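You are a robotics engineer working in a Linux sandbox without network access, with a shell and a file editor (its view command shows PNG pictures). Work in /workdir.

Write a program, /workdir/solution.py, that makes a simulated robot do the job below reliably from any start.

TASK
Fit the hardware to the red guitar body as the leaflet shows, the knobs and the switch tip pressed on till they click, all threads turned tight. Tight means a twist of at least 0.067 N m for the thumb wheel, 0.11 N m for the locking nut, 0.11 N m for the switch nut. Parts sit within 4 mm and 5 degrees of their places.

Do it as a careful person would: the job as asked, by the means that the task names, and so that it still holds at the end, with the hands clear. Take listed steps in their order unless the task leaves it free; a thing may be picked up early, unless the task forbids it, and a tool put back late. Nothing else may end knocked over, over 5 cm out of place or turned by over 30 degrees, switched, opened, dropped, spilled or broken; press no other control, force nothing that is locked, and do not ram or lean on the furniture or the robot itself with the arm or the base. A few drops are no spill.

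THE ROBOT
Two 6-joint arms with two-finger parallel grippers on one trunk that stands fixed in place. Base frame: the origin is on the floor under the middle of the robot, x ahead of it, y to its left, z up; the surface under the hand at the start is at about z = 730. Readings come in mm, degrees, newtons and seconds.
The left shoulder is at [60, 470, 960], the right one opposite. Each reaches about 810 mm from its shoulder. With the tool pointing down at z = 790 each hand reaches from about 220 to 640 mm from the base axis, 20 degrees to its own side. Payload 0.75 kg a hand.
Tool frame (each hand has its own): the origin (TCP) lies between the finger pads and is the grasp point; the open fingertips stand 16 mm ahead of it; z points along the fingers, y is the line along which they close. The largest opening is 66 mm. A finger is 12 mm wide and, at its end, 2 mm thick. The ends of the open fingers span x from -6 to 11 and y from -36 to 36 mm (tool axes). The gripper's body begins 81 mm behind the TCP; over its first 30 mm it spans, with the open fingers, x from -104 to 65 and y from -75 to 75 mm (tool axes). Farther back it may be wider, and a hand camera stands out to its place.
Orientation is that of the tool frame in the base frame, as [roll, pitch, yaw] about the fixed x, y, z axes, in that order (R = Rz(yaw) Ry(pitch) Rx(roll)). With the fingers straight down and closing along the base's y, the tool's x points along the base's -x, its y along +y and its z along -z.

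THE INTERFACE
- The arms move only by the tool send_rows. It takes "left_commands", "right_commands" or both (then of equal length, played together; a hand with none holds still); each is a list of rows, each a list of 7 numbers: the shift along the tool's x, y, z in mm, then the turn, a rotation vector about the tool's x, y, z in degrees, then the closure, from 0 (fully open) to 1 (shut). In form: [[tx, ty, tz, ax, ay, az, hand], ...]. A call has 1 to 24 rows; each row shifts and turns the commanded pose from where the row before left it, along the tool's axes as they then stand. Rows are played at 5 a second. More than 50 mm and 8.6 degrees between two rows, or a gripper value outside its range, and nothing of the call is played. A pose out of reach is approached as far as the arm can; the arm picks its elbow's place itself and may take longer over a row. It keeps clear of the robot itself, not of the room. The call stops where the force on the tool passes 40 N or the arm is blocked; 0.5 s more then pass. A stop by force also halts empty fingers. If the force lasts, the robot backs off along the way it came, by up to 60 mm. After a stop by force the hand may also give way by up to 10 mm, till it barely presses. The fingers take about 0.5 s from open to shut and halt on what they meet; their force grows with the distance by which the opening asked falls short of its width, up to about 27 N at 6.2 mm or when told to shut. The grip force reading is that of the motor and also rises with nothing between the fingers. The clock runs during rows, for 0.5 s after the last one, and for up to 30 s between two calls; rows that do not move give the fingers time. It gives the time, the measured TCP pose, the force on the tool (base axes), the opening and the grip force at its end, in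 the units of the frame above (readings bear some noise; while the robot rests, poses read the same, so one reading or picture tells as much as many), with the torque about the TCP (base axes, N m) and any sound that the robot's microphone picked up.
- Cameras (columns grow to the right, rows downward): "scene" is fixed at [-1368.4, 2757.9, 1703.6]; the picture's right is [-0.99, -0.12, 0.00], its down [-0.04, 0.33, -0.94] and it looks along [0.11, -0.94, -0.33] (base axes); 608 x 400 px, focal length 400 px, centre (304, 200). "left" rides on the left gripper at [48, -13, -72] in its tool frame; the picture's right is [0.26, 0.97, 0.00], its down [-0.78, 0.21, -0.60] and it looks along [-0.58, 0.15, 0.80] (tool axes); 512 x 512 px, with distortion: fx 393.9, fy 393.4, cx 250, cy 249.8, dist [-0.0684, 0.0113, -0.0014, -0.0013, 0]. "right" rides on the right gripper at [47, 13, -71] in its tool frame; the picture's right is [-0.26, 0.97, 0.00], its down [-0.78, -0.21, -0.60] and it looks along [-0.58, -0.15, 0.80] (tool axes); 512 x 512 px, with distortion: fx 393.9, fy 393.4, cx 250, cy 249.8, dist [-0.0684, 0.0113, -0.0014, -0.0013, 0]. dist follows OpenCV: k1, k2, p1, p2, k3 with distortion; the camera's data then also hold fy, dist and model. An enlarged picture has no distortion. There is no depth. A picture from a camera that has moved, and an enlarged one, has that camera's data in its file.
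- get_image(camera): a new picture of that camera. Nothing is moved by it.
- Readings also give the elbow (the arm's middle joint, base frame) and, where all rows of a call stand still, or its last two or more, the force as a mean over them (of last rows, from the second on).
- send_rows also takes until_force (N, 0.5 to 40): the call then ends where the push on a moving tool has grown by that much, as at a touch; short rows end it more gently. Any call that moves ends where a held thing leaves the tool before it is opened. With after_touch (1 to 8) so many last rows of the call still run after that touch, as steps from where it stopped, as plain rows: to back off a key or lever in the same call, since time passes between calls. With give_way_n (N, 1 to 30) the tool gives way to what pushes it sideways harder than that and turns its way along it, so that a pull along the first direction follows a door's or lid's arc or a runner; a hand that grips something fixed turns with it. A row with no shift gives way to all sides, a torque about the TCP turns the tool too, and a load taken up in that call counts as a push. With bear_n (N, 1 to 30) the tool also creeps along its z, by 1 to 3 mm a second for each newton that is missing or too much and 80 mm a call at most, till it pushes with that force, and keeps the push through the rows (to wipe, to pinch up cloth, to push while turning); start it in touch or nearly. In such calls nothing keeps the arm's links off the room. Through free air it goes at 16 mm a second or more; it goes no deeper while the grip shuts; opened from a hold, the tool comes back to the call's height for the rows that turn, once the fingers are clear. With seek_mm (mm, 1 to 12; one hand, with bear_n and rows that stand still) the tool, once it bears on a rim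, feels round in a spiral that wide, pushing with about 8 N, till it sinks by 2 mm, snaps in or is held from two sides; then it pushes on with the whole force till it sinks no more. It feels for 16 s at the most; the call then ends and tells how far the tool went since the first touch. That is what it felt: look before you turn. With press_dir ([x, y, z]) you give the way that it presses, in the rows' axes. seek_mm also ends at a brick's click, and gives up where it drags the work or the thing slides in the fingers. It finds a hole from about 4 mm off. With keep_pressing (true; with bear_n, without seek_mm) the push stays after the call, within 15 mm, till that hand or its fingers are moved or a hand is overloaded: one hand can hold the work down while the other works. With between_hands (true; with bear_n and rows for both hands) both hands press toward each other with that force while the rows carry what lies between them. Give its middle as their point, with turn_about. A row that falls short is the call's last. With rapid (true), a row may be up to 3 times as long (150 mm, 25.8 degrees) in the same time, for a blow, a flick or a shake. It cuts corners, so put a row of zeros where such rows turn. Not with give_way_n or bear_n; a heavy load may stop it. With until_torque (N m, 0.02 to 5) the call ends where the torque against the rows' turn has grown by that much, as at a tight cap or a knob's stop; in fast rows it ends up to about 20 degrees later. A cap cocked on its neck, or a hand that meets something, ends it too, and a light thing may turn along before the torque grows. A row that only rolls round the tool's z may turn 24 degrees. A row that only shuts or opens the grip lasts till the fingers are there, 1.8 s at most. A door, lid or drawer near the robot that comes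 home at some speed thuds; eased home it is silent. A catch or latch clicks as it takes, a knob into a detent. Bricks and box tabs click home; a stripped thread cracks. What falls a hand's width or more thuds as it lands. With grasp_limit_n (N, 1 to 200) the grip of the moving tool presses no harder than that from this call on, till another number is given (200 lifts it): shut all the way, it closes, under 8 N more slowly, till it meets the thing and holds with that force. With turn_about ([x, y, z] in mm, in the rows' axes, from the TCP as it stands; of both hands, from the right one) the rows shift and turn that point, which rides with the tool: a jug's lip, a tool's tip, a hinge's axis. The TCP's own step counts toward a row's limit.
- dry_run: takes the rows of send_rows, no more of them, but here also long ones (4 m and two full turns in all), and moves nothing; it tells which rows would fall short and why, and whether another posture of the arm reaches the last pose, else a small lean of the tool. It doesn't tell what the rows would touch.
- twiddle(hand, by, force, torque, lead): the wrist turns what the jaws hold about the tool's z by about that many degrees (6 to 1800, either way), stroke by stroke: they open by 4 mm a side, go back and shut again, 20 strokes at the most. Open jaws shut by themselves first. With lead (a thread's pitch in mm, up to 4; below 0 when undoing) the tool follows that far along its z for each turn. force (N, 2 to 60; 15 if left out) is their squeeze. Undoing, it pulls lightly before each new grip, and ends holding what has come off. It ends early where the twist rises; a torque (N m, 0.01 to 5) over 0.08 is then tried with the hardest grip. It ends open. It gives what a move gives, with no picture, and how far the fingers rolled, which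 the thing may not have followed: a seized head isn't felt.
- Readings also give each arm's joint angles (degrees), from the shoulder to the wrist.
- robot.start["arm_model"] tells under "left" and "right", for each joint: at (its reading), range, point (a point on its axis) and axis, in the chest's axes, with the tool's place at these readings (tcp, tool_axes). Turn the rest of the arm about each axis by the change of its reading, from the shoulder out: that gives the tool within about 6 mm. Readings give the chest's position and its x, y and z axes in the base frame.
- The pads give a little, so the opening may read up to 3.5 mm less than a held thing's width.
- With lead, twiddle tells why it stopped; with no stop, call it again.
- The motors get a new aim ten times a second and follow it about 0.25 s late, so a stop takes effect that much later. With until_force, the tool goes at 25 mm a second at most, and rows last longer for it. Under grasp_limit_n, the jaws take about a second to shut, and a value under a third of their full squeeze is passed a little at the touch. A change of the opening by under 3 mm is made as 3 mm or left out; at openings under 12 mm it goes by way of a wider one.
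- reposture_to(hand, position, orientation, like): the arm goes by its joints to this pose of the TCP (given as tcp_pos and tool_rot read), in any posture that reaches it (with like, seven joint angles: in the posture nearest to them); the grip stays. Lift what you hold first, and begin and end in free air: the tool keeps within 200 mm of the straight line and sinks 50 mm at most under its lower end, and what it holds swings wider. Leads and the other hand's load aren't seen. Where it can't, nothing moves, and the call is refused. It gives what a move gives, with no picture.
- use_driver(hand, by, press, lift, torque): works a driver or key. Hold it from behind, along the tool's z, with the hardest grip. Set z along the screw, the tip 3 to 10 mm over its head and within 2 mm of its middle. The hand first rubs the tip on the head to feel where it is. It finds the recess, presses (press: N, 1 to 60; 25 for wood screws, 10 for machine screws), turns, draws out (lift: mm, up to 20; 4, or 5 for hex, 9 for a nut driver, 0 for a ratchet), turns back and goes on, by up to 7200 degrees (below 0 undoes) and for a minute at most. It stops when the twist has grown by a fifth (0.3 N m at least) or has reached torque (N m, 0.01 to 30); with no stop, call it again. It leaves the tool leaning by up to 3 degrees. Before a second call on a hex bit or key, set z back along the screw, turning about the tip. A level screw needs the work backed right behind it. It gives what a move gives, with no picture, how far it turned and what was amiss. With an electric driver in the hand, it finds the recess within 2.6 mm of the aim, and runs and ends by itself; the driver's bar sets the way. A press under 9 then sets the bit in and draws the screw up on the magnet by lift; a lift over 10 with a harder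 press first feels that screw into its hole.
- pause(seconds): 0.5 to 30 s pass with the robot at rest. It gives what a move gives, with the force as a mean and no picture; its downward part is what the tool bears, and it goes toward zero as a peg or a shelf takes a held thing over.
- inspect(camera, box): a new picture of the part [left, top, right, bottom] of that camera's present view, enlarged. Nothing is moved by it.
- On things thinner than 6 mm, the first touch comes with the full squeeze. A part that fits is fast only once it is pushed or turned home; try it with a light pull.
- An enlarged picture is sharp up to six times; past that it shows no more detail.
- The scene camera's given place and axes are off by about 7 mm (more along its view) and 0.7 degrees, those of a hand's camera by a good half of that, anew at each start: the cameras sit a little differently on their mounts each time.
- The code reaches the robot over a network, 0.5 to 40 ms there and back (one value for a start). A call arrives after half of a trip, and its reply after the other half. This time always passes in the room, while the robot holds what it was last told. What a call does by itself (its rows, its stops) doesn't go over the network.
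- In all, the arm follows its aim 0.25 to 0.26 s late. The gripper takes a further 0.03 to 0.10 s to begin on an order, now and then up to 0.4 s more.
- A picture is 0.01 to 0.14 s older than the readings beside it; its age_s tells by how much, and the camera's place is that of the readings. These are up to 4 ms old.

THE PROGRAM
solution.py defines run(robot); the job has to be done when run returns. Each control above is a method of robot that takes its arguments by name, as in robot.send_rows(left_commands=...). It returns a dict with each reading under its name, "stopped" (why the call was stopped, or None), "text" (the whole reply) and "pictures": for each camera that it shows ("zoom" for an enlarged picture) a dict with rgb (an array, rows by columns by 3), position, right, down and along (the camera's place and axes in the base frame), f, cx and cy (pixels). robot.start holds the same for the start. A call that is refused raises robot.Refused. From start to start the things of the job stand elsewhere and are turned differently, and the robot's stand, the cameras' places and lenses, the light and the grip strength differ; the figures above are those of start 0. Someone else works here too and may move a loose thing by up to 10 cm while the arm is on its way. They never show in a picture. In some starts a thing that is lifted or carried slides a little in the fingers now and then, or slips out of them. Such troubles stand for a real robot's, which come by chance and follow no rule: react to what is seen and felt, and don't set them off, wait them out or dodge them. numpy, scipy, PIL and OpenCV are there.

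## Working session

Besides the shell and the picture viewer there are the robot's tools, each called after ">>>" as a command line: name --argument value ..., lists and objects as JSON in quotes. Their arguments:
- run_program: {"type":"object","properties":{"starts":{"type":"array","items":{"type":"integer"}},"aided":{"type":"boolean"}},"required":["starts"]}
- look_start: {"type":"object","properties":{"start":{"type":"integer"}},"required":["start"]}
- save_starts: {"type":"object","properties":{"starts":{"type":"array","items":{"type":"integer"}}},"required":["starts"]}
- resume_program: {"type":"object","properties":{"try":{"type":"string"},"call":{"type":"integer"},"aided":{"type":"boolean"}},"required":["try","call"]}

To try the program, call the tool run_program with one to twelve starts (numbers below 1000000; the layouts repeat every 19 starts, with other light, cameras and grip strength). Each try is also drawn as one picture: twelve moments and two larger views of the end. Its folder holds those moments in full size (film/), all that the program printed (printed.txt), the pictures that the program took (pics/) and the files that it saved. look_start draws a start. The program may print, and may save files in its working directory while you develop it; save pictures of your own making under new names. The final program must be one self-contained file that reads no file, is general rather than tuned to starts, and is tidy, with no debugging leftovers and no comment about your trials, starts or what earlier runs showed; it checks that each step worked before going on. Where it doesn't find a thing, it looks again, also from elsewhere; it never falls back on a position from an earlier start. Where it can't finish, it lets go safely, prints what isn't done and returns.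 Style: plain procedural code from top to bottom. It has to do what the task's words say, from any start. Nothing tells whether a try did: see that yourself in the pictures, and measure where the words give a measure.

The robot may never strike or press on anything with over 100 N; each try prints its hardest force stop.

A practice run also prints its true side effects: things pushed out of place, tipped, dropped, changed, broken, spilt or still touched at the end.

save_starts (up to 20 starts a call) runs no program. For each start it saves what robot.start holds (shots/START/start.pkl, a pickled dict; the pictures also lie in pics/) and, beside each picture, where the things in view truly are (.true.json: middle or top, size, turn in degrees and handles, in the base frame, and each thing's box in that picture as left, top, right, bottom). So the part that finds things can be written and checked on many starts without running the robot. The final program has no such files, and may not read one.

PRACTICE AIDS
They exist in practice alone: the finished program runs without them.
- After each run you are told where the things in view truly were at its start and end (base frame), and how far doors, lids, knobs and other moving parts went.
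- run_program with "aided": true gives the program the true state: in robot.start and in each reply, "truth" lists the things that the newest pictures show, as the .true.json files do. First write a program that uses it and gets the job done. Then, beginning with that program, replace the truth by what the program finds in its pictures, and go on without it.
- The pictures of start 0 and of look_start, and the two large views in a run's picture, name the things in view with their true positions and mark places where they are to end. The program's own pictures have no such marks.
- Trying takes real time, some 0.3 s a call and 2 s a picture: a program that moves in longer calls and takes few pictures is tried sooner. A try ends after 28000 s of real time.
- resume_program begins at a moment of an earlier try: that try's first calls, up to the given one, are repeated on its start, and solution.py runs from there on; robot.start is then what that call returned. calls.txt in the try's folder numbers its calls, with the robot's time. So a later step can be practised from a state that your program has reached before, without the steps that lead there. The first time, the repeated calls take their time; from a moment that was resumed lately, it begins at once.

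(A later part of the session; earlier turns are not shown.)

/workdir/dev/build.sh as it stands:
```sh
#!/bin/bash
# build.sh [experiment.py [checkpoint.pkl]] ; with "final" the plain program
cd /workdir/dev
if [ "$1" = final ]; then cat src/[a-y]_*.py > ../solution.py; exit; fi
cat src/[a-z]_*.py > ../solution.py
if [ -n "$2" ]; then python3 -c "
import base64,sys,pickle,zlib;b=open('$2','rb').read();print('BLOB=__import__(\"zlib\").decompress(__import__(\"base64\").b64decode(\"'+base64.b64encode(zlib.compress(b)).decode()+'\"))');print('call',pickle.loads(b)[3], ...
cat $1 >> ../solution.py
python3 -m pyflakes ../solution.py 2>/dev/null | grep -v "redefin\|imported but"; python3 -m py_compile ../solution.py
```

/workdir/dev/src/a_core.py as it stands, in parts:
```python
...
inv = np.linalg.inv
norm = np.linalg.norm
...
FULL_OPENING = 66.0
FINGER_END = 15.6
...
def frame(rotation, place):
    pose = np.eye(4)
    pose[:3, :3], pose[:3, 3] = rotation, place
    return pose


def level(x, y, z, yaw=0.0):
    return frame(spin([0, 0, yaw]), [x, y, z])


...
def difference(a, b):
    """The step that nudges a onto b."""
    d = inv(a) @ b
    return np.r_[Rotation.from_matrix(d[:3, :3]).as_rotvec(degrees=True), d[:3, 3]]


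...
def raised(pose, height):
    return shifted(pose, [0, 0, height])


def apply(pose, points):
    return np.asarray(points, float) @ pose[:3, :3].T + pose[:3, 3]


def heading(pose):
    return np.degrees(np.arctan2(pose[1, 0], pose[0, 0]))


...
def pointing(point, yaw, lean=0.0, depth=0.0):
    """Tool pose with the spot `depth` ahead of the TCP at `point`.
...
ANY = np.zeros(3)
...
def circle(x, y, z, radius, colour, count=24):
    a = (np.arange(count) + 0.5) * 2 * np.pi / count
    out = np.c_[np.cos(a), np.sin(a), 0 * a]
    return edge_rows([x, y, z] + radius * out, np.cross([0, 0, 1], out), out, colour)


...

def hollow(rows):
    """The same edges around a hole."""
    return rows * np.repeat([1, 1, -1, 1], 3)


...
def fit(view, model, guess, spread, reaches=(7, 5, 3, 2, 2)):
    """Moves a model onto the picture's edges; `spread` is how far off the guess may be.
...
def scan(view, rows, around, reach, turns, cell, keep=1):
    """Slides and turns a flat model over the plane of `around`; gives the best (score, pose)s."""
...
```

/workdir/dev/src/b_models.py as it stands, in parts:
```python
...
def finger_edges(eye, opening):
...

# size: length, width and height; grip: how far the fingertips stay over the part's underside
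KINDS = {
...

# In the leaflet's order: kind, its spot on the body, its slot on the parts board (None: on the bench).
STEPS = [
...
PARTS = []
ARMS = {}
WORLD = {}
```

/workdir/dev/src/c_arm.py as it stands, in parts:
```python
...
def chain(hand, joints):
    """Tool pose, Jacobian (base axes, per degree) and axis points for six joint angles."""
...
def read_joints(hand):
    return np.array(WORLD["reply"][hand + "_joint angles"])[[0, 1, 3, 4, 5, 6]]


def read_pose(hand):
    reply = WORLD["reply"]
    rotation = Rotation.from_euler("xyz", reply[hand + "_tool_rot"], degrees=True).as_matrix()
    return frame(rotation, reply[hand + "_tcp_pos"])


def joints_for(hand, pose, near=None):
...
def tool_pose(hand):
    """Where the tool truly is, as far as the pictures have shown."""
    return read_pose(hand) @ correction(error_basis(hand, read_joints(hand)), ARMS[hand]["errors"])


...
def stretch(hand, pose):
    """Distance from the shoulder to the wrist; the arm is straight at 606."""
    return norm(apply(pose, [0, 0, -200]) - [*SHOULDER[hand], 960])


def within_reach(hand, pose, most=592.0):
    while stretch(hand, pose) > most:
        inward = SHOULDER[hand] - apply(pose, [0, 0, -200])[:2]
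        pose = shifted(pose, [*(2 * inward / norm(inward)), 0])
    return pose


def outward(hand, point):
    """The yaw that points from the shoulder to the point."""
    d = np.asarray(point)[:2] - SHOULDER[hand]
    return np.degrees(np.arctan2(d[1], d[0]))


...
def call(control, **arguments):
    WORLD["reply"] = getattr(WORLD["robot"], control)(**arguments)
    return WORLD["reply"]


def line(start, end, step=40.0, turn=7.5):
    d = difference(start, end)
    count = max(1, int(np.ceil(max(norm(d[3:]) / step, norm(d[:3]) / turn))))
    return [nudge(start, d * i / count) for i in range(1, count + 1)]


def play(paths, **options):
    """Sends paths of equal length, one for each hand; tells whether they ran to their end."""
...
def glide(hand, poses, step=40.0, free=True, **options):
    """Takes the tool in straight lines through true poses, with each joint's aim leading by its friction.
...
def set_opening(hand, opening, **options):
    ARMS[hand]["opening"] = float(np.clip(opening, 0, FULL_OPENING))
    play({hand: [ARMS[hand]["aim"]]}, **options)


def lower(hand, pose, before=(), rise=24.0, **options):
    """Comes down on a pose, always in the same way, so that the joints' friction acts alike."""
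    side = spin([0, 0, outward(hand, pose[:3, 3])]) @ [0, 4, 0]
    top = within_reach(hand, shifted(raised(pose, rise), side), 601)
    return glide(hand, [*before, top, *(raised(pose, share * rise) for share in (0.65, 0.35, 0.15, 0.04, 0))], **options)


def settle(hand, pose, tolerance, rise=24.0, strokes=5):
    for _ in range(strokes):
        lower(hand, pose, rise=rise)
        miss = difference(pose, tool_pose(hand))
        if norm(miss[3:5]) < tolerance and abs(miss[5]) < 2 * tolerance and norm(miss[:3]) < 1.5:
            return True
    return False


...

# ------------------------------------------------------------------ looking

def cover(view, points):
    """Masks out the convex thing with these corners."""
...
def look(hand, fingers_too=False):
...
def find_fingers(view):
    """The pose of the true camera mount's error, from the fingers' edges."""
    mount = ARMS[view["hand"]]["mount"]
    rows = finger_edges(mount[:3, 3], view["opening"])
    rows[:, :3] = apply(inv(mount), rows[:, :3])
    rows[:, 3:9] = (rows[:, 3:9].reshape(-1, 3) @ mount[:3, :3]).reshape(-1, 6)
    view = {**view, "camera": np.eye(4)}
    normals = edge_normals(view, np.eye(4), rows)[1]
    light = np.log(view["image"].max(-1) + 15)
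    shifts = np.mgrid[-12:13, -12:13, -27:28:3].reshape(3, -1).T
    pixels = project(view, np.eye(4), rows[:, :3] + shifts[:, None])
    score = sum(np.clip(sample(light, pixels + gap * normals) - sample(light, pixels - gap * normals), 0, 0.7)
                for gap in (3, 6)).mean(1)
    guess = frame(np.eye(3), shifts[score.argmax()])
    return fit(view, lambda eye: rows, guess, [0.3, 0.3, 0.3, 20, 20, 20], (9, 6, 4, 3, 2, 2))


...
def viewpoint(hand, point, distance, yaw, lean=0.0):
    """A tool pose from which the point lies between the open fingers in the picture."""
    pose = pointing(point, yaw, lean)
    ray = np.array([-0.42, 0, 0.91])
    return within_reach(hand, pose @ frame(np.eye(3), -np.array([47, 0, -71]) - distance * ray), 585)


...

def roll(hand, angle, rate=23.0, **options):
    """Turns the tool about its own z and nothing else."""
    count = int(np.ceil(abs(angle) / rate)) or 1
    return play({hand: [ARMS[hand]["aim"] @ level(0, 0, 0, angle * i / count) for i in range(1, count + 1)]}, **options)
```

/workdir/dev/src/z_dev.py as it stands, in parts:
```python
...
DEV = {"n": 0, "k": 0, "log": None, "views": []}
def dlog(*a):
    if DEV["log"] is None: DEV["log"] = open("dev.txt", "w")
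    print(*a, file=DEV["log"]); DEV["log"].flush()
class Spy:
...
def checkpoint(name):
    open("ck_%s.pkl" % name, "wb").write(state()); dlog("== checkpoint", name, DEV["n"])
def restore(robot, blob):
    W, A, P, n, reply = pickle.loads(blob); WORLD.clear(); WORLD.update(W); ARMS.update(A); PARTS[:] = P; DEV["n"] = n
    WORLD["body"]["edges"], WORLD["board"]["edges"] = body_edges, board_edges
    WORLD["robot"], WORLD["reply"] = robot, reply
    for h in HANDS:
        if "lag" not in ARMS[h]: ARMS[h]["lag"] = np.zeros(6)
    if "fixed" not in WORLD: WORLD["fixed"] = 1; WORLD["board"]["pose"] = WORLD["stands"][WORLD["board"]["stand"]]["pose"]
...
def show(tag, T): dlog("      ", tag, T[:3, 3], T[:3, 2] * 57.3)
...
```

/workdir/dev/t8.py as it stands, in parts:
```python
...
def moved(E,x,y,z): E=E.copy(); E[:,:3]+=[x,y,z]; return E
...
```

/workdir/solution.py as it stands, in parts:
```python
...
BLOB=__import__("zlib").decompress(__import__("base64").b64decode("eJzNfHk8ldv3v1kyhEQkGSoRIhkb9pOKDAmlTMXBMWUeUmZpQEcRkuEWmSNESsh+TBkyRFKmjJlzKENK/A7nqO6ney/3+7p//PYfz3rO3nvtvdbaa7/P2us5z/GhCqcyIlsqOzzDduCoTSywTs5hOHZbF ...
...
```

View /workdir/pics/m1.png

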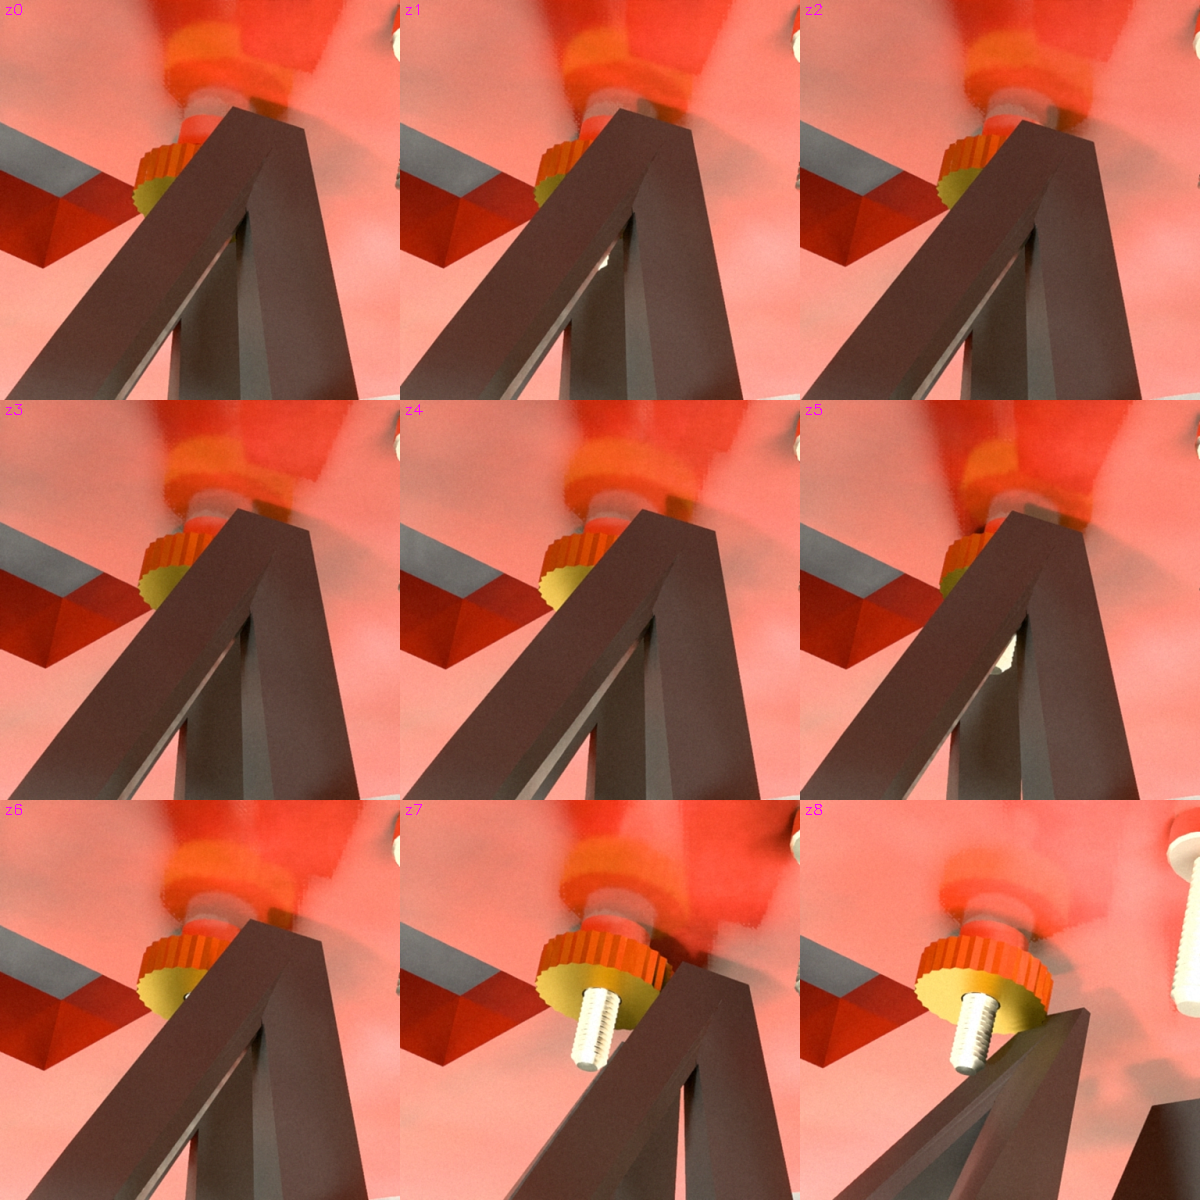

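```bash
cd /workdir/dev; cat > x10.py <<'E'
def truth(name):
    look("left")
    return [(t["centre"], t["yaw"]) for t in DEV.get("truth", []) if t["name"] == name and t["centre"][2] > 770]
def run(robot):
    restore(Spy(robot), BLOB)
    h = "right"; part = PARTS[0]; arm = ARMS[h]; G = WORLD["G"]
    def twist(n=6): return np.mean([call("pause", seconds=0.5)[h + "_moment"][2] for _ in range(n)])
    set_opening(h, 0)
    for a in [20, 15] + [4] * 14 + [-4] * 5:
        roll(h, a, 4); m = WORLD["reply"][h + "_moment"][2]
        dlog(">>", "j6 %.1f lag %.2f" % (read_joints(h)[5], difference(read_pose(h), arm["aim"])[2]), "Mz %.2f %.3f" % (m, twist()), (inv(tool_pose(h)) @ G @ level(37, 0, 6))[:3, 3], WORLD["reply"][h + "_opening"], WORLD["reply"][h + "_wrist_force"], truth("thumb wheel"))
E
./build.sh x10.py ../runs/030_start6/ck_s3.pkl
```

```text
call 148
```

>>> resume_program --try "030_start6" --call 148 --aided true

```text
start 6: the program ran to its end; ended at 367 s after 169 calls; force stops 0; side effects: gb wheel0 is still touched; picture: runs/031_start6/film.png
truly, at the start (base frame, mm): open-coil pickup middle [498.0, 245.0, 742.0], turned -79.0 degrees; pickup ring middle [635.0, -379.0, 749.0], turned -84.0 degrees; covered pickup middle [496.0, 328.0, 742.0], turned -98.0 degrees; pickup ring middle [645.0, -479.0, 749.0], turned -84.0 degrees; guitar bridge middle [676.0, 243.0, 736.0], turned -70.0 degrees; tailpiece middle [690.0, 343.0, 737.0], turned -123.0 degrees; switch washer middle [544.0, -369.0, 748.0], turned -84.0 degrees; thumb wheel middle [483.0, -361.0, 749.0], turned -84.0 degrees; locking nut middle [494.0, -472.0, 746.0], turned -84.0 degrees; thumb wheel middle [488.0, -416.0, 749.0], turned -84.0 degrees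; locking nut middle [500.0, -528.0, 746.0], turned -84.0 degrees; volume knob middle [423.0, -367.0, 747.0], turned -84.0 degrees; volume knob middle [434.0, -478.0, 747.0], turned -84.0 degrees; tone knob middle [429.0, -422.0, 747.0], turned -84.0 degrees; tone knob middle [440.0, -534.0, 747.0], turned -84.0 degrees; switch nut middle [551.0, -438.0, 751.0], turned -84.0 degrees
truly, at the end (base frame, mm): open-coil pickup middle [498.0, 245.0, 742.0], turned -79.0 degrees; pickup ring middle [635.0, -379.0, 749.0], turned -84.0 degrees; covered pickup middle [496.0, 328.0, 742.0], turned -98.0 degrees; pickup ring middle [645.0, -479.0, 749.0], turned -84.0 degrees; thumb wheel middle [378.0, -28.0, 786.0], turned -47.0 degrees; locking nut middle [494.0, -472.0, 746.0], turned -84.0 degrees; thumb wheel middle [488.0, -416.0, 749.0], turned -84.0 degrees; locking nut middle [500.0, -528.0, 746.0], turned -84.0 degrees; volume knob middle [423.0, -367.0, 747.0], turned -84.0 degrees; volume knob middle [434.0, -478.0, 747.0], turned -84.0 degrees; tone knob middle [429.0, -422.0, 747.0], turned -84.0 degrees; tone knob middle [440.0, -534.0, 747.0], turned -84.0 degrees; guitar body middle [345.0, -68.0, 769.0], turned -82.0 degrees; valve middle [453.0, 475.0, 779.0], turned -90.0 degrees; valve holder middle [453.0, 475.0, 739.0], turned -90.0 degrees; leaflet middle [827.0, -30.0, 863.0], turned -90.0 degrees
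```

```bash
cd /workdir; R=runs/031_start6; grep ">>" $R/dev.txt | cut -c1-320
```

```text
>> j6 -130.1 lag 0.33 Mz 0.09 0.037 [-0.87 -0.26 13.96] 17.9 [-2.7, -5.1, 4.2] [([378.0, -28.0, 786.0], -15.0)]
>> j6 -115.2 lag 0.45 Mz 0.11 0.077 [-0.95 -0.34 13.95] 17.9 [0.4, -0.2, 5.4] [([378.0, -28.0, 786.0], -30.0)]
>> j6 -111.5 lag 0.65 Mz 0.08 0.105 [-0.96 -0.37 13.85] 17.9 [1.1, 0.1, 5.7] [([378.0, -28.0, 786.0], -34.0)]
>> j6 -107.4 lag 0.65 Mz 0.08 0.118 [-0.99 -0.33 13.93] 17.9 [-3.0, -4.1, 4.1] [([378.0, -28.0, 786.0], -38.0)]
>> j6 -103.5 lag 0.66 Mz 0.09 0.140 [-1.02 -0.36 13.83] 17.9 [-0.3, -0.9, 6.6] [([378.0, -28.0, 786.0], -42.0)]
>> j6 -100.1 lag 1.26 Mz 0.18 0.138 [-0.96 -0.32 13.85] 17.9 [0.8, 0.0, 5.1] [([378.0, -28.0, 786.0], -45.0)]
>> j6 -95.6 lag 0.87 Mz 0.09 0.057 [-1.16 -0.53 13.81] 17.9 [1.7, 1.6, 7.2] [([378.0, -28.0, 786.0], -49.0)]
>> j6 -91.9 lag 1.18 Mz 0.25 0.160 [-1.09 -0.47 13.73] 17.9 [1.4, 0.2, 4.8] [([378.0, -28.0, 786.0], -52.0)]
>> j6 -88.0 lag 1.28 Mz 0.18 0.142 [-1.04 -0.46 13.63] 17.9 [-0.4, -0.3, 5.4] [([378.0, -28.0, 786.0], -52.0)]
>> j6 -83.7 lag 0.89 Mz 0.11 0.098 [-0.74 -0.49 13.55] 17.9 [1.2, 1.3, 4.5] [([378.0, -28.0, 786.0], -52.0)]
>> j6 -79.2 lag 0.40 Mz 0.07 0.040 [-0.05 -0.37 13.49] 17.7 [0.1, 0.2, 4.0] [([378.0, -28.0, 786.0], -52.0)]
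>> j6 -74.9 lag 0.20 Mz 0.02 -0.078 [ 0.02 -0.39 13.36] 17.3 [1.8, 1.9, 3.8] [([378.0, -28.0, 786.0], -51.0)]
>> j6 -71.8 lag 1.01 Mz 0.10 0.082 [ 0.1  -0.46 13.29] 17.2 [0.7, 0.8, 4.4] [([378.0, -28.0, 786.0], -52.0)]
>> j6 -68.3 lag 1.61 Mz 0.23 0.187 [-0.31 -0.33 13.16] 17.3 [0.3, -0.1, 4.2] [([378.0, -28.0, 786.0], -52.0)]
>> j6 -64.4 lag 1.62 Mz 0.28 0.220 [-0.78 -0.36 13.07] 17.4 [0.1, -0.4, 3.5] [([378.0, -28.0, 786.0], -52.0)]
>> j6 -60.4 lag 1.52 Mz 0.25 0.190 [-1.67 -0.32 13.16] 17.6 [0.0, -0.7, 4.2] [([378.0, -28.0, 786.0], -52.0)]
>> j6 -62.6 lag -0.28 Mz 0.01 0.010 [-2.06 -0.33 13.15] 17.4 [-2.7, -5.0, 3.6] [([378.0, -28.0, 786.0], -52.0)]
>> j6 -66.1 lag -0.88 Mz -0.03 0.010 [-2.51 -0.34 13.04] 17.2 [-1.6, -3.5, 3.7] [([378.0, -28.0, 786.0], -52.0)]
>> j6 -70.0 lag -0.99 Mz -0.13 -0.093 [-2.26 -0.46 12.94] 17.2 [-3.6, -3.5, 3.8] [([378.0, -28.0, 786.0], -52.0)]
>> j6 -73.8 lag -1.19 Mz -0.10 -0.070 [-2.15 -0.54 12.84] 17.2 [-1.8, -3.6, 4.5] [([378.0, -28.0, 786.0], -50.0)]
>> j6 -77.6 lag -1.30 Mz -0.10 -0.092 [-2.06 -0.63 12.72] 17.2 [-2.2, -3.7, 2.2] [([378.0, -28.0, 786.0], -47.0)]
```

```bash
cd /workdir/dev; python3 - <<'E'
s=open('src/a_core.py').read()
s=s.replace('''def hollow(rows):''','''def moved(rows, pose):
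    ways = (rows[:, 3:9].reshape(-1, 3) @ pose[:3, :3].T).reshape(-1, 6)
    return np.hstack([apply(pose, rows[:, :3]), ways, rows[:, 9:]])


def hollow(rows):''')
open('src/a_core.py','w').write(s)

s=open('src/c_arm.py').read()
s=s.replace('''    rows = finger_edges(mount[:3, 3], view["opening"])
    rows[:, :3] = apply(inv(mount), rows[:, :3])
    rows[:, 3:9] = (rows[:, 3:9].reshape(-1, 3) @ mount[:3, :3]).reshape(-1, 6)
''','''    rows = moved(finger_edges(mount[:3, 3], view["opening"]), inv(mount))
''')
a=s.index('def settle('); b=s.index('# ------------------------------------------------------------------ looking')
s=s[:a]+'''def settle(hand, pose, tolerance, strokes=6):
    """Repeats the down stroke until the tool rests on the pose; asks for less as it goes."""
    for stroke in range(strokes):
        if not lower(hand, pose):
            return False
        miss = difference(pose, tool_pose(hand))
        allowed = tolerance * (1 + 0.15 * stroke)
        if norm(miss[3:5]) < allowed and abs(miss[5]) < 0.6 + allowed and norm(miss[:3]) < 1.5:
            return True
    return False


def travel(hand, pose, height=865.0):
    """Goes up, across and down to a pose."""
    here = tool_pose(hand)
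    way = []
    if norm(here[:2, 3] - pose[:2, 3]) > 30 or norm(difference(here, pose)[:3]) > 10:
        way = [within_reach(hand, raised(p, max(0, height - p[2, 3])), 598) for p in (here, raised(pose, 24))]
    return lower(hand, pose, way)


def rise(hand, height):
    """Lifts the tool straight up, gently at first."""
    here = tool_pose(hand)
    heights = [h for h in (1.5, 4, 8, 14, 22) if h < height] + [height]
    return glide(hand, [within_reach(hand, raised(here, h), 602) for h in heights], 20, free=height > 10)


def ease(hand):
    """Takes the load off the joints where they stand."""
    arm = ARMS[hand]
    return play({hand: line(arm["aim"], chain(hand, joints_for(hand, read_pose(hand)) + arm["lag"])[0])})


def roll(hand, angle, rate=23.0, **options):
    """Turns the tool about its own z and nothing else."""
    count = int(np.ceil(abs(angle) / rate)) or 1
    aim = ARMS[hand]["aim"]
    return play({hand: [aim @ level(0, 0, 0, angle * i / count) for i in range(1, count + 1)]}, **options)


'''+s[b:]
s=s[:s.rindex('\n\ndef roll(')]
open('src/c_arm.py','w').write(s)

s=open('src/b_models.py').read()
a=s.index('# size: length'); b=s.index("# In the leaflet's order")
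s=s[:a]+'''# size: length, width and height; grip: how far the fingertips stay over the part's underside.
# Heights of the underside over the body: entry, where it may first touch; rest, where a light push
# takes it; home, where it ends.  twist: what makes its thread tight.
KINDS = {
    "thumb wheel": {"edges": wheel_edges, "size": (19, 19, 5), "grip": -2.0,
                    "entry": 21, "rest": 8, "home": 5.4, "twist": 0.067},
    "bridge": {"edges": bridge_edges, "size": (87, 13, 12), "grip": 2.5, "entry": 21, "rest": 10.4, "home": 10.4},
    "tailpiece": {"edges": tailpiece_edges, "size": (102, 19, 15), "grip": 3.0, "entry": 24, "rest": 4, "home": 4},
    "locking nut": {"edges": locking_nut_edges, "size": (17, 17, 13.5), "grip": 5.5,
                    "entry": 24, "rest": 18, "home": 15, "twist": 0.11},
    "open-coil pickup": {"edges": open_pickup_edges, "size": (84, 38, 25), "grip": 16.5,
                         "entry": 0, "rest": -14, "home": -14},
    "covered pickup": {"edges": covered_pickup_edges, "size": (84, 38, 25), "grip": 16.5,
                       "entry": 0, "rest": -14, "home": -14},
    "switch washer": {"edges": washer_edges, "size": (35, 35, 2.3), "grip": -2.5, "entry": 11, "rest": 3, "home": 0},
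    "pickup ring": {"edges": ring_edges, "size": (94, 47, 7), "grip": 0.5, "entry": 11, "rest": 0, "home": 0},
    "switch nut": {"edges": switch_nut_edges, "size": (20, 20, 8), "grip": 1.5,
                   "entry": 11, "rest": 5, "home": 2.3, "twist": 0.11},
    "volume knob": {"edges": knob_edges, "size": (26, 26, 16), "grip": 4.0, "entry": 16, "rest": 7, "home": 3},
    "tone knob": {"edges": knob_edges, "size": (26, 26, 16), "grip": 4.0, "entry": 16, "rest": 7, "home": 3},
    "switch tip": {"edges": tip_edges, "size": (11, 11, 20), "grip": 7.0, "entry": 27, "rest": 19, "home": 15},
}

'''+s[b:]
open('src/b_models.py','w').write(s)
E
cat > src/f_pick.py <<'E'


# ------------------------------------------------------------------ picking

def is_round(part):
    length, width, _ = KINDS[part["kind"]]["size"]
    return length == width


def part_corners(part):
    x, y, z = KINDS[part["kind"]]["size"]
    if is_round(part):
        return np.vstack([circle(0, 0, height, x / 2, ANY, 12)[:, :3] for height in (0, z)])
    return np.array([(i * x / 2, j * y / 2, k * z) for i in (-1, 1) for j in (-1, 1) for k in (0, 1)])


def behind_held(view):
    """The view without the part that the hand holds."""
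    view = {**view, "mask": view["mask"].copy()}
    part = ARMS[view["hand"]]["holds"]
    if part:
        cover(view, apply(view["tool"] @ part["in_tool"], part_corners(part)))
    return view


def refit(view, name):
    """Moves the body or the board to where a close view shows it; tells whether it does show it."""
    thing = WORLD[name]
    found = fit(behind_held(view), thing["edges"], thing["pose"], [0.3, 0.3, 0.7, 4, 4, 1.5], (14, 10, 7, 5, 4, 3, 2, 2))
    seen = found["count"] > 25 and found["share"] > 0.6
    if seen:
        thing["pose"] = found["pose"]
    return seen


def fit_part(view, part, guess, spread, reaches=(9, 7, 5, 3, 2, 2)):
    found = fit(view, KINDS[part["kind"]]["edges"], guess, spread, reaches)
    return found["pose"] if found["count"] > 12 and found["share"] > 0.65 else None


def spot_lying(view, part, reach):
    """Finds the part near where it was last seen."""
    guess, edges = part["pose"], KINDS[part["kind"]]["edges"]
    if reach > 3:
        rows = edges(apply(inv(guess), view["camera"][:3, 3]))
        guess = scan(view, rows, guess, reach, [0] if is_round(part) else range(-6, 7, 2), 1.0)[0][1]
    pose = fit_part(view, part, guess, [0.3, 0.3, 3, 3, 3, 0.6])
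    if pose is not None:
        part["pose"] = pose
    return pose is not None


def grasp_pose(part, yaw, lean):
    """The tool pose that has the part's middle between the pads."""
    kind = KINDS[part["kind"]]
    pad = 1.3 if "twist" in kind else 3.0
    middle = (max(kind["grip"], 0) + kind["size"][2]) / 2
    slant = np.radians(lean)
    depth = FINGER_END - (middle - kind["grip"] - (8.3 - pad) * np.sin(slant)) / np.cos(slant)
    return pointing(apply(part["pose"], [0, 0, middle]), yaw, lean, depth) @ level(-pad, 0, 0)


def plan_grasp(hand, part):
    """The yaw and the least lean with which the hand reaches the part."""
    yaw = outward(hand, part["pose"][:3, 3]) if is_round(part) else heading(part["pose"])
    lean = 0.0
    while lean < 45 and stretch(hand, grasp_pose(part, yaw, lean)) > 572:
        lean += 1
    return yaw, lean


def check_hold(view, part):
    """Finds the part between the fingers; tells whether it is there."""
    pose = fit_part(view, part, view["tool"] @ part["in_tool"], [0.5, 1, 1, 3, 3, 0.6])
    if pose is not None:
        part["in_tool"] = inv(view["tool"]) @ pose
    return pose is not None


def pick(hand, part):
    arm, width = ARMS[hand], KINDS[part["kind"]]["size"][1]
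    yaw, lean = plan_grasp(hand, part)
    arm["opening"] = min(width + 22, FULL_OPENING)
    travel(hand, within_reach(hand, raised(grasp_pose(part, yaw, lean), 40)))
    for height, reach in ((7, 12), (0, 3)):
        if not spot_lying(look(hand), part, reach):
            return False
        yaw = yaw if is_round(part) else heading(part["pose"])
        settle(hand, raised(grasp_pose(part, yaw, lean), height), 3.0 if height else 0.9)
    view = look(hand)
    if not spot_lying(view, part, 3):
        return False
    ease(hand)
    set_opening(hand, 0)
    part["in_tool"] = inv(view["tool"]) @ part["pose"]
    show("before", part["in_tool"])
    part["in_tool"][1, 3] = 0
    part["taken"], arm["holds"] = True, part
    rise(hand, 35)
    ok = check_hold(look(hand), part)
    show("after", part["in_tool"])
    return ok
E
cat > src/g_fit.py <<'E'


# ------------------------------------------------------------------ fitting

def place_of(part, height):
    return WORLD["body"]["pose"] @ level(*part["spot"], height)


def carrying(hand, part, pose):
    """The tool pose that has the held part at the pose; a round part may face any way."""
    if is_round(part):
        turn = outward(hand, pose[:3, 3]) + 180 - heading(pose @ inv(part["in_tool"]))
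        pose = pose @ level(0, 0, 0, turn)
    return pose @ inv(part["in_tool"])


def held_height(hand, part):
    return (inv(WORLD["body"]["pose"]) @ tool_pose(hand) @ part["in_tool"])[2, 3]


def push_down(hand, depth, force=6.0):
    """Goes down in short steps until the tool is held up or has come that far."""
    arm, start = ARMS[hand], tool_pose(hand)[2, 3]
    free, sent = WORLD["reply"][hand + "_wrist_force"][2], 0.0
    while True:
        step = min(2.5, max(depth - (start - tool_pose(hand)[2, 3]), 1.0))
        sent += step
        done = play({hand: line(arm["aim"], raised(arm["aim"], -step), 1.3)})
        gone, push = start - tool_pose(hand)[2, 3], WORLD["reply"][hand + "_wrist_force"][2] - free
        if not done or gone > depth - 0.5 or push > force or sent - gone > 9:
            return gone


def seat(hand, part):
    """Sets the held part on its place; tells whether it has gone down as far as it should."""
    kind = KINDS[part["kind"]]
    travel(hand, within_reach(hand, carrying(hand, part, place_of(part, kind["entry"] + 28))))
    for attempt in range(5):
        view = look(hand)
        if not check_hold(view, part) or not refit(view, "body"):
            return False
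        lower(hand, carrying(hand, part, place_of(part, kind["entry"] + 8)))
        settle(hand, carrying(hand, part, place_of(part, kind["entry"] + 3)), 0.6)
        show("over", inv(place_of(part, 0)) @ tool_pose(hand) @ part["in_tool"])
        push_down(hand, held_height(hand, part) - kind["rest"] + 3)
        show("down", inv(place_of(part, 0)) @ tool_pose(hand) @ part["in_tool"])
        if held_height(hand, part) < (kind["entry"] + kind["rest"]) / 2:
            return True
        rise(hand, 25)
    return False


def twist(hand):
    return np.mean([WORLD["reply"][hand + "_moment"][2]]
                   + [call("pause", seconds=0.5)[hand + "_moment"][2] for _ in range(3)])


def regrip(hand, part, height, angle, pad):
    """Lets go of a threaded part, turns the wrist back to the angle and takes hold again."""
    kind = KINDS[part["kind"]]
    ease(hand)
    set_opening(hand, kind["size"][1] + 11)
    roll(hand, angle - read_joints(hand)[5])
    for _ in range(4):
        goal = place_of(part, height + kind["grip"])
        goal = goal @ level(0, 0, 0, heading(inv(goal) @ tool_pose(hand))) @ frame(np.diag([1.0, -1, -1]), [-pad, 0, FINGER_END])
        miss = difference(goal, tool_pose(hand))
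        dlog("       regrip miss", miss)
        if abs(miss[3]) < 1.5 and abs(miss[4]) < 2.5 and abs(miss[5]) < 1.8:
            break
        glide(hand, [goal])
        ease(hand)
    set_opening(hand, 0)


def tighten(hand, part):
    """Runs the held part down its thread and pulls it tight; gives the highest twist."""
    kind, turned, peak = KINDS[part["kind"]], 0.0, 0.0
    for stroke in range(14):
        start = read_joints(hand)[5]
        fast = np.clip(950 - turned, 0, 150 - start)
        free = (fast < 1 or roll(hand, fast, until_torque=0.1)) and roll(hand, 150 - start - fast, 9, until_torque=0.07)
        turned += read_joints(hand)[5] - start
        height = np.interp(turned, [0, 1080], [kind["rest"], kind["home"]])
        dlog("       turned", turned, free)
        if not free:
            for _ in range(3):
                regrip(hand, part, height, -20, 2.0)
                twists = [roll(hand, 8, 4) * twist(hand) for _ in range(4)]
                peak, turned = max(twists), turned + 32
                dlog("       twists", np.array(twists))
                if peak > kind["twist"] + 0.08 or peak < 0.09:
                    break
            if peak > kind["twist"] + 0.045:
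                break
        regrip(hand, part, height, -150, 0.5)
    return peak


def let_go(hand, part):
    ease(hand)
    set_opening(hand, KINDS[part["kind"]]["size"][1] + 12)
    ARMS[hand]["holds"] = None
    rise(hand, 45)
E
cat > x11.py <<'E'
def run(robot):
    restore(Spy(robot), BLOB)
    h = "right"
    for part in PARTS:
        if part["slot"] is not None: part["pose"] = WORLD["board"]["pose"] @ level(*part["slot"])
    for spot, dist, yaw, lean in (((430, 290), 300, -20, 0), ((660, 290), 300, -15, 20), ((498, 245), 170, 11, 0), ((496, 328), 170, -8, 0), ((676, 243), 170, 20, 25), ((690, 343), 170, -33, 25)):
        travel("left", viewpoint("left", np.array([*spot, 740.]), dist, yaw, lean)); look("left")
    travel("left", pointing([290, 330, 940], 0))
    for i in (0, 1):
        part = PARTS[i]
        assert pick(h, part) and seat(h, part)
        dlog("PEAK", tighten(h, part)); let_go(h, part); part["fitted"] = True
        travel(h, viewpoint(h, place_of(part, 5)[:3, 3], 150, 50)); v = look(h); refit(v, "body")
        show("result", inv(place_of(part, 0)) @ fit_part(v, part, place_of(part, 5.4), [.3, .3, .3, 2, 2, 3]))
        checkpoint("p%d" % i)
E
./build.sh x11.py ../runs/021_start6/ck_station.pkl
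```

```text
call 75
```

>>> resume_program --try "021_start6" --call 75

```text
start 6: the program ran to its end; ended at 378 s after 177 calls; force stops 0; side effects: none; picture: runs/032_start6/film.png
truly, at the start (base frame, mm): open-coil pickup middle [498.0, 245.0, 742.0], turned -79.0 degrees; pickup ring middle [635.0, -379.0, 749.0], turned -84.0 degrees; covered pickup middle [496.0, 328.0, 742.0], turned -98.0 degrees; pickup ring middle [645.0, -479.0, 749.0], turned -84.0 degrees; guitar bridge middle [676.0, 243.0, 736.0], turned -70.0 degrees; tailpiece middle [690.0, 343.0, 737.0], turned -123.0 degrees; switch washer middle [544.0, -369.0, 748.0], turned -84.0 degrees; thumb wheel middle [483.0, -361.0, 749.0], turned -84.0 degrees; locking nut middle [494.0, -472.0, 746.0], turned -84.0 degrees; thumb wheel middle [488.0, -416.0, 749.0], turned -84.0 degrees; locking nut middle [500.0, -528.0, 746.0], turned -84.0 degrees; volume knob middle [423.0, -367.0, 747.0], turned -84.0 degrees; volume knob middle [434.0, -478.0, 747.0], turned -84.0 degrees; tone knob middle [429.0, -422.0, 747.0], turned -84.0 degrees; tone knob middle [440.0, -534.0, 747.0], turned -84.0 degrees; switch nut middle [551.0, -438.0, 751.0], turned -84.0 degrees
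truly, at the end (base frame, mm): open-coil pickup middle [498.0, 245.0, 742.0], turned -79.0 degrees; covered pickup middle [496.0, 328.0, 742.0], turned -98.0 degrees; guitar bridge middle [676.0, 243.0, 736.0], turned -70.0 degrees; tailpiece middle [690.0, 343.0, 737.0], turned -123.0 degrees; thumb wheel middle [378.0, -28.0, 786.0], turned -45.0 degrees; thumb wheel middle [304.0, -38.0, 785.0], turned -32.0 degrees; guitar body middle [345.0, -69.0, 769.0], turned -82.0 degrees; valve middle [453.0, 475.0, 779.0], turned -90.0 degrees; valve holder middle [453.0, 475.0, 739.0], turned -90.0 degrees; scrap tray middle [583.0, 460.0, 746.0], turned -90.0 degrees; valve cage middle [486.0, 690.0, 855.0], turned -90.0 degrees
```

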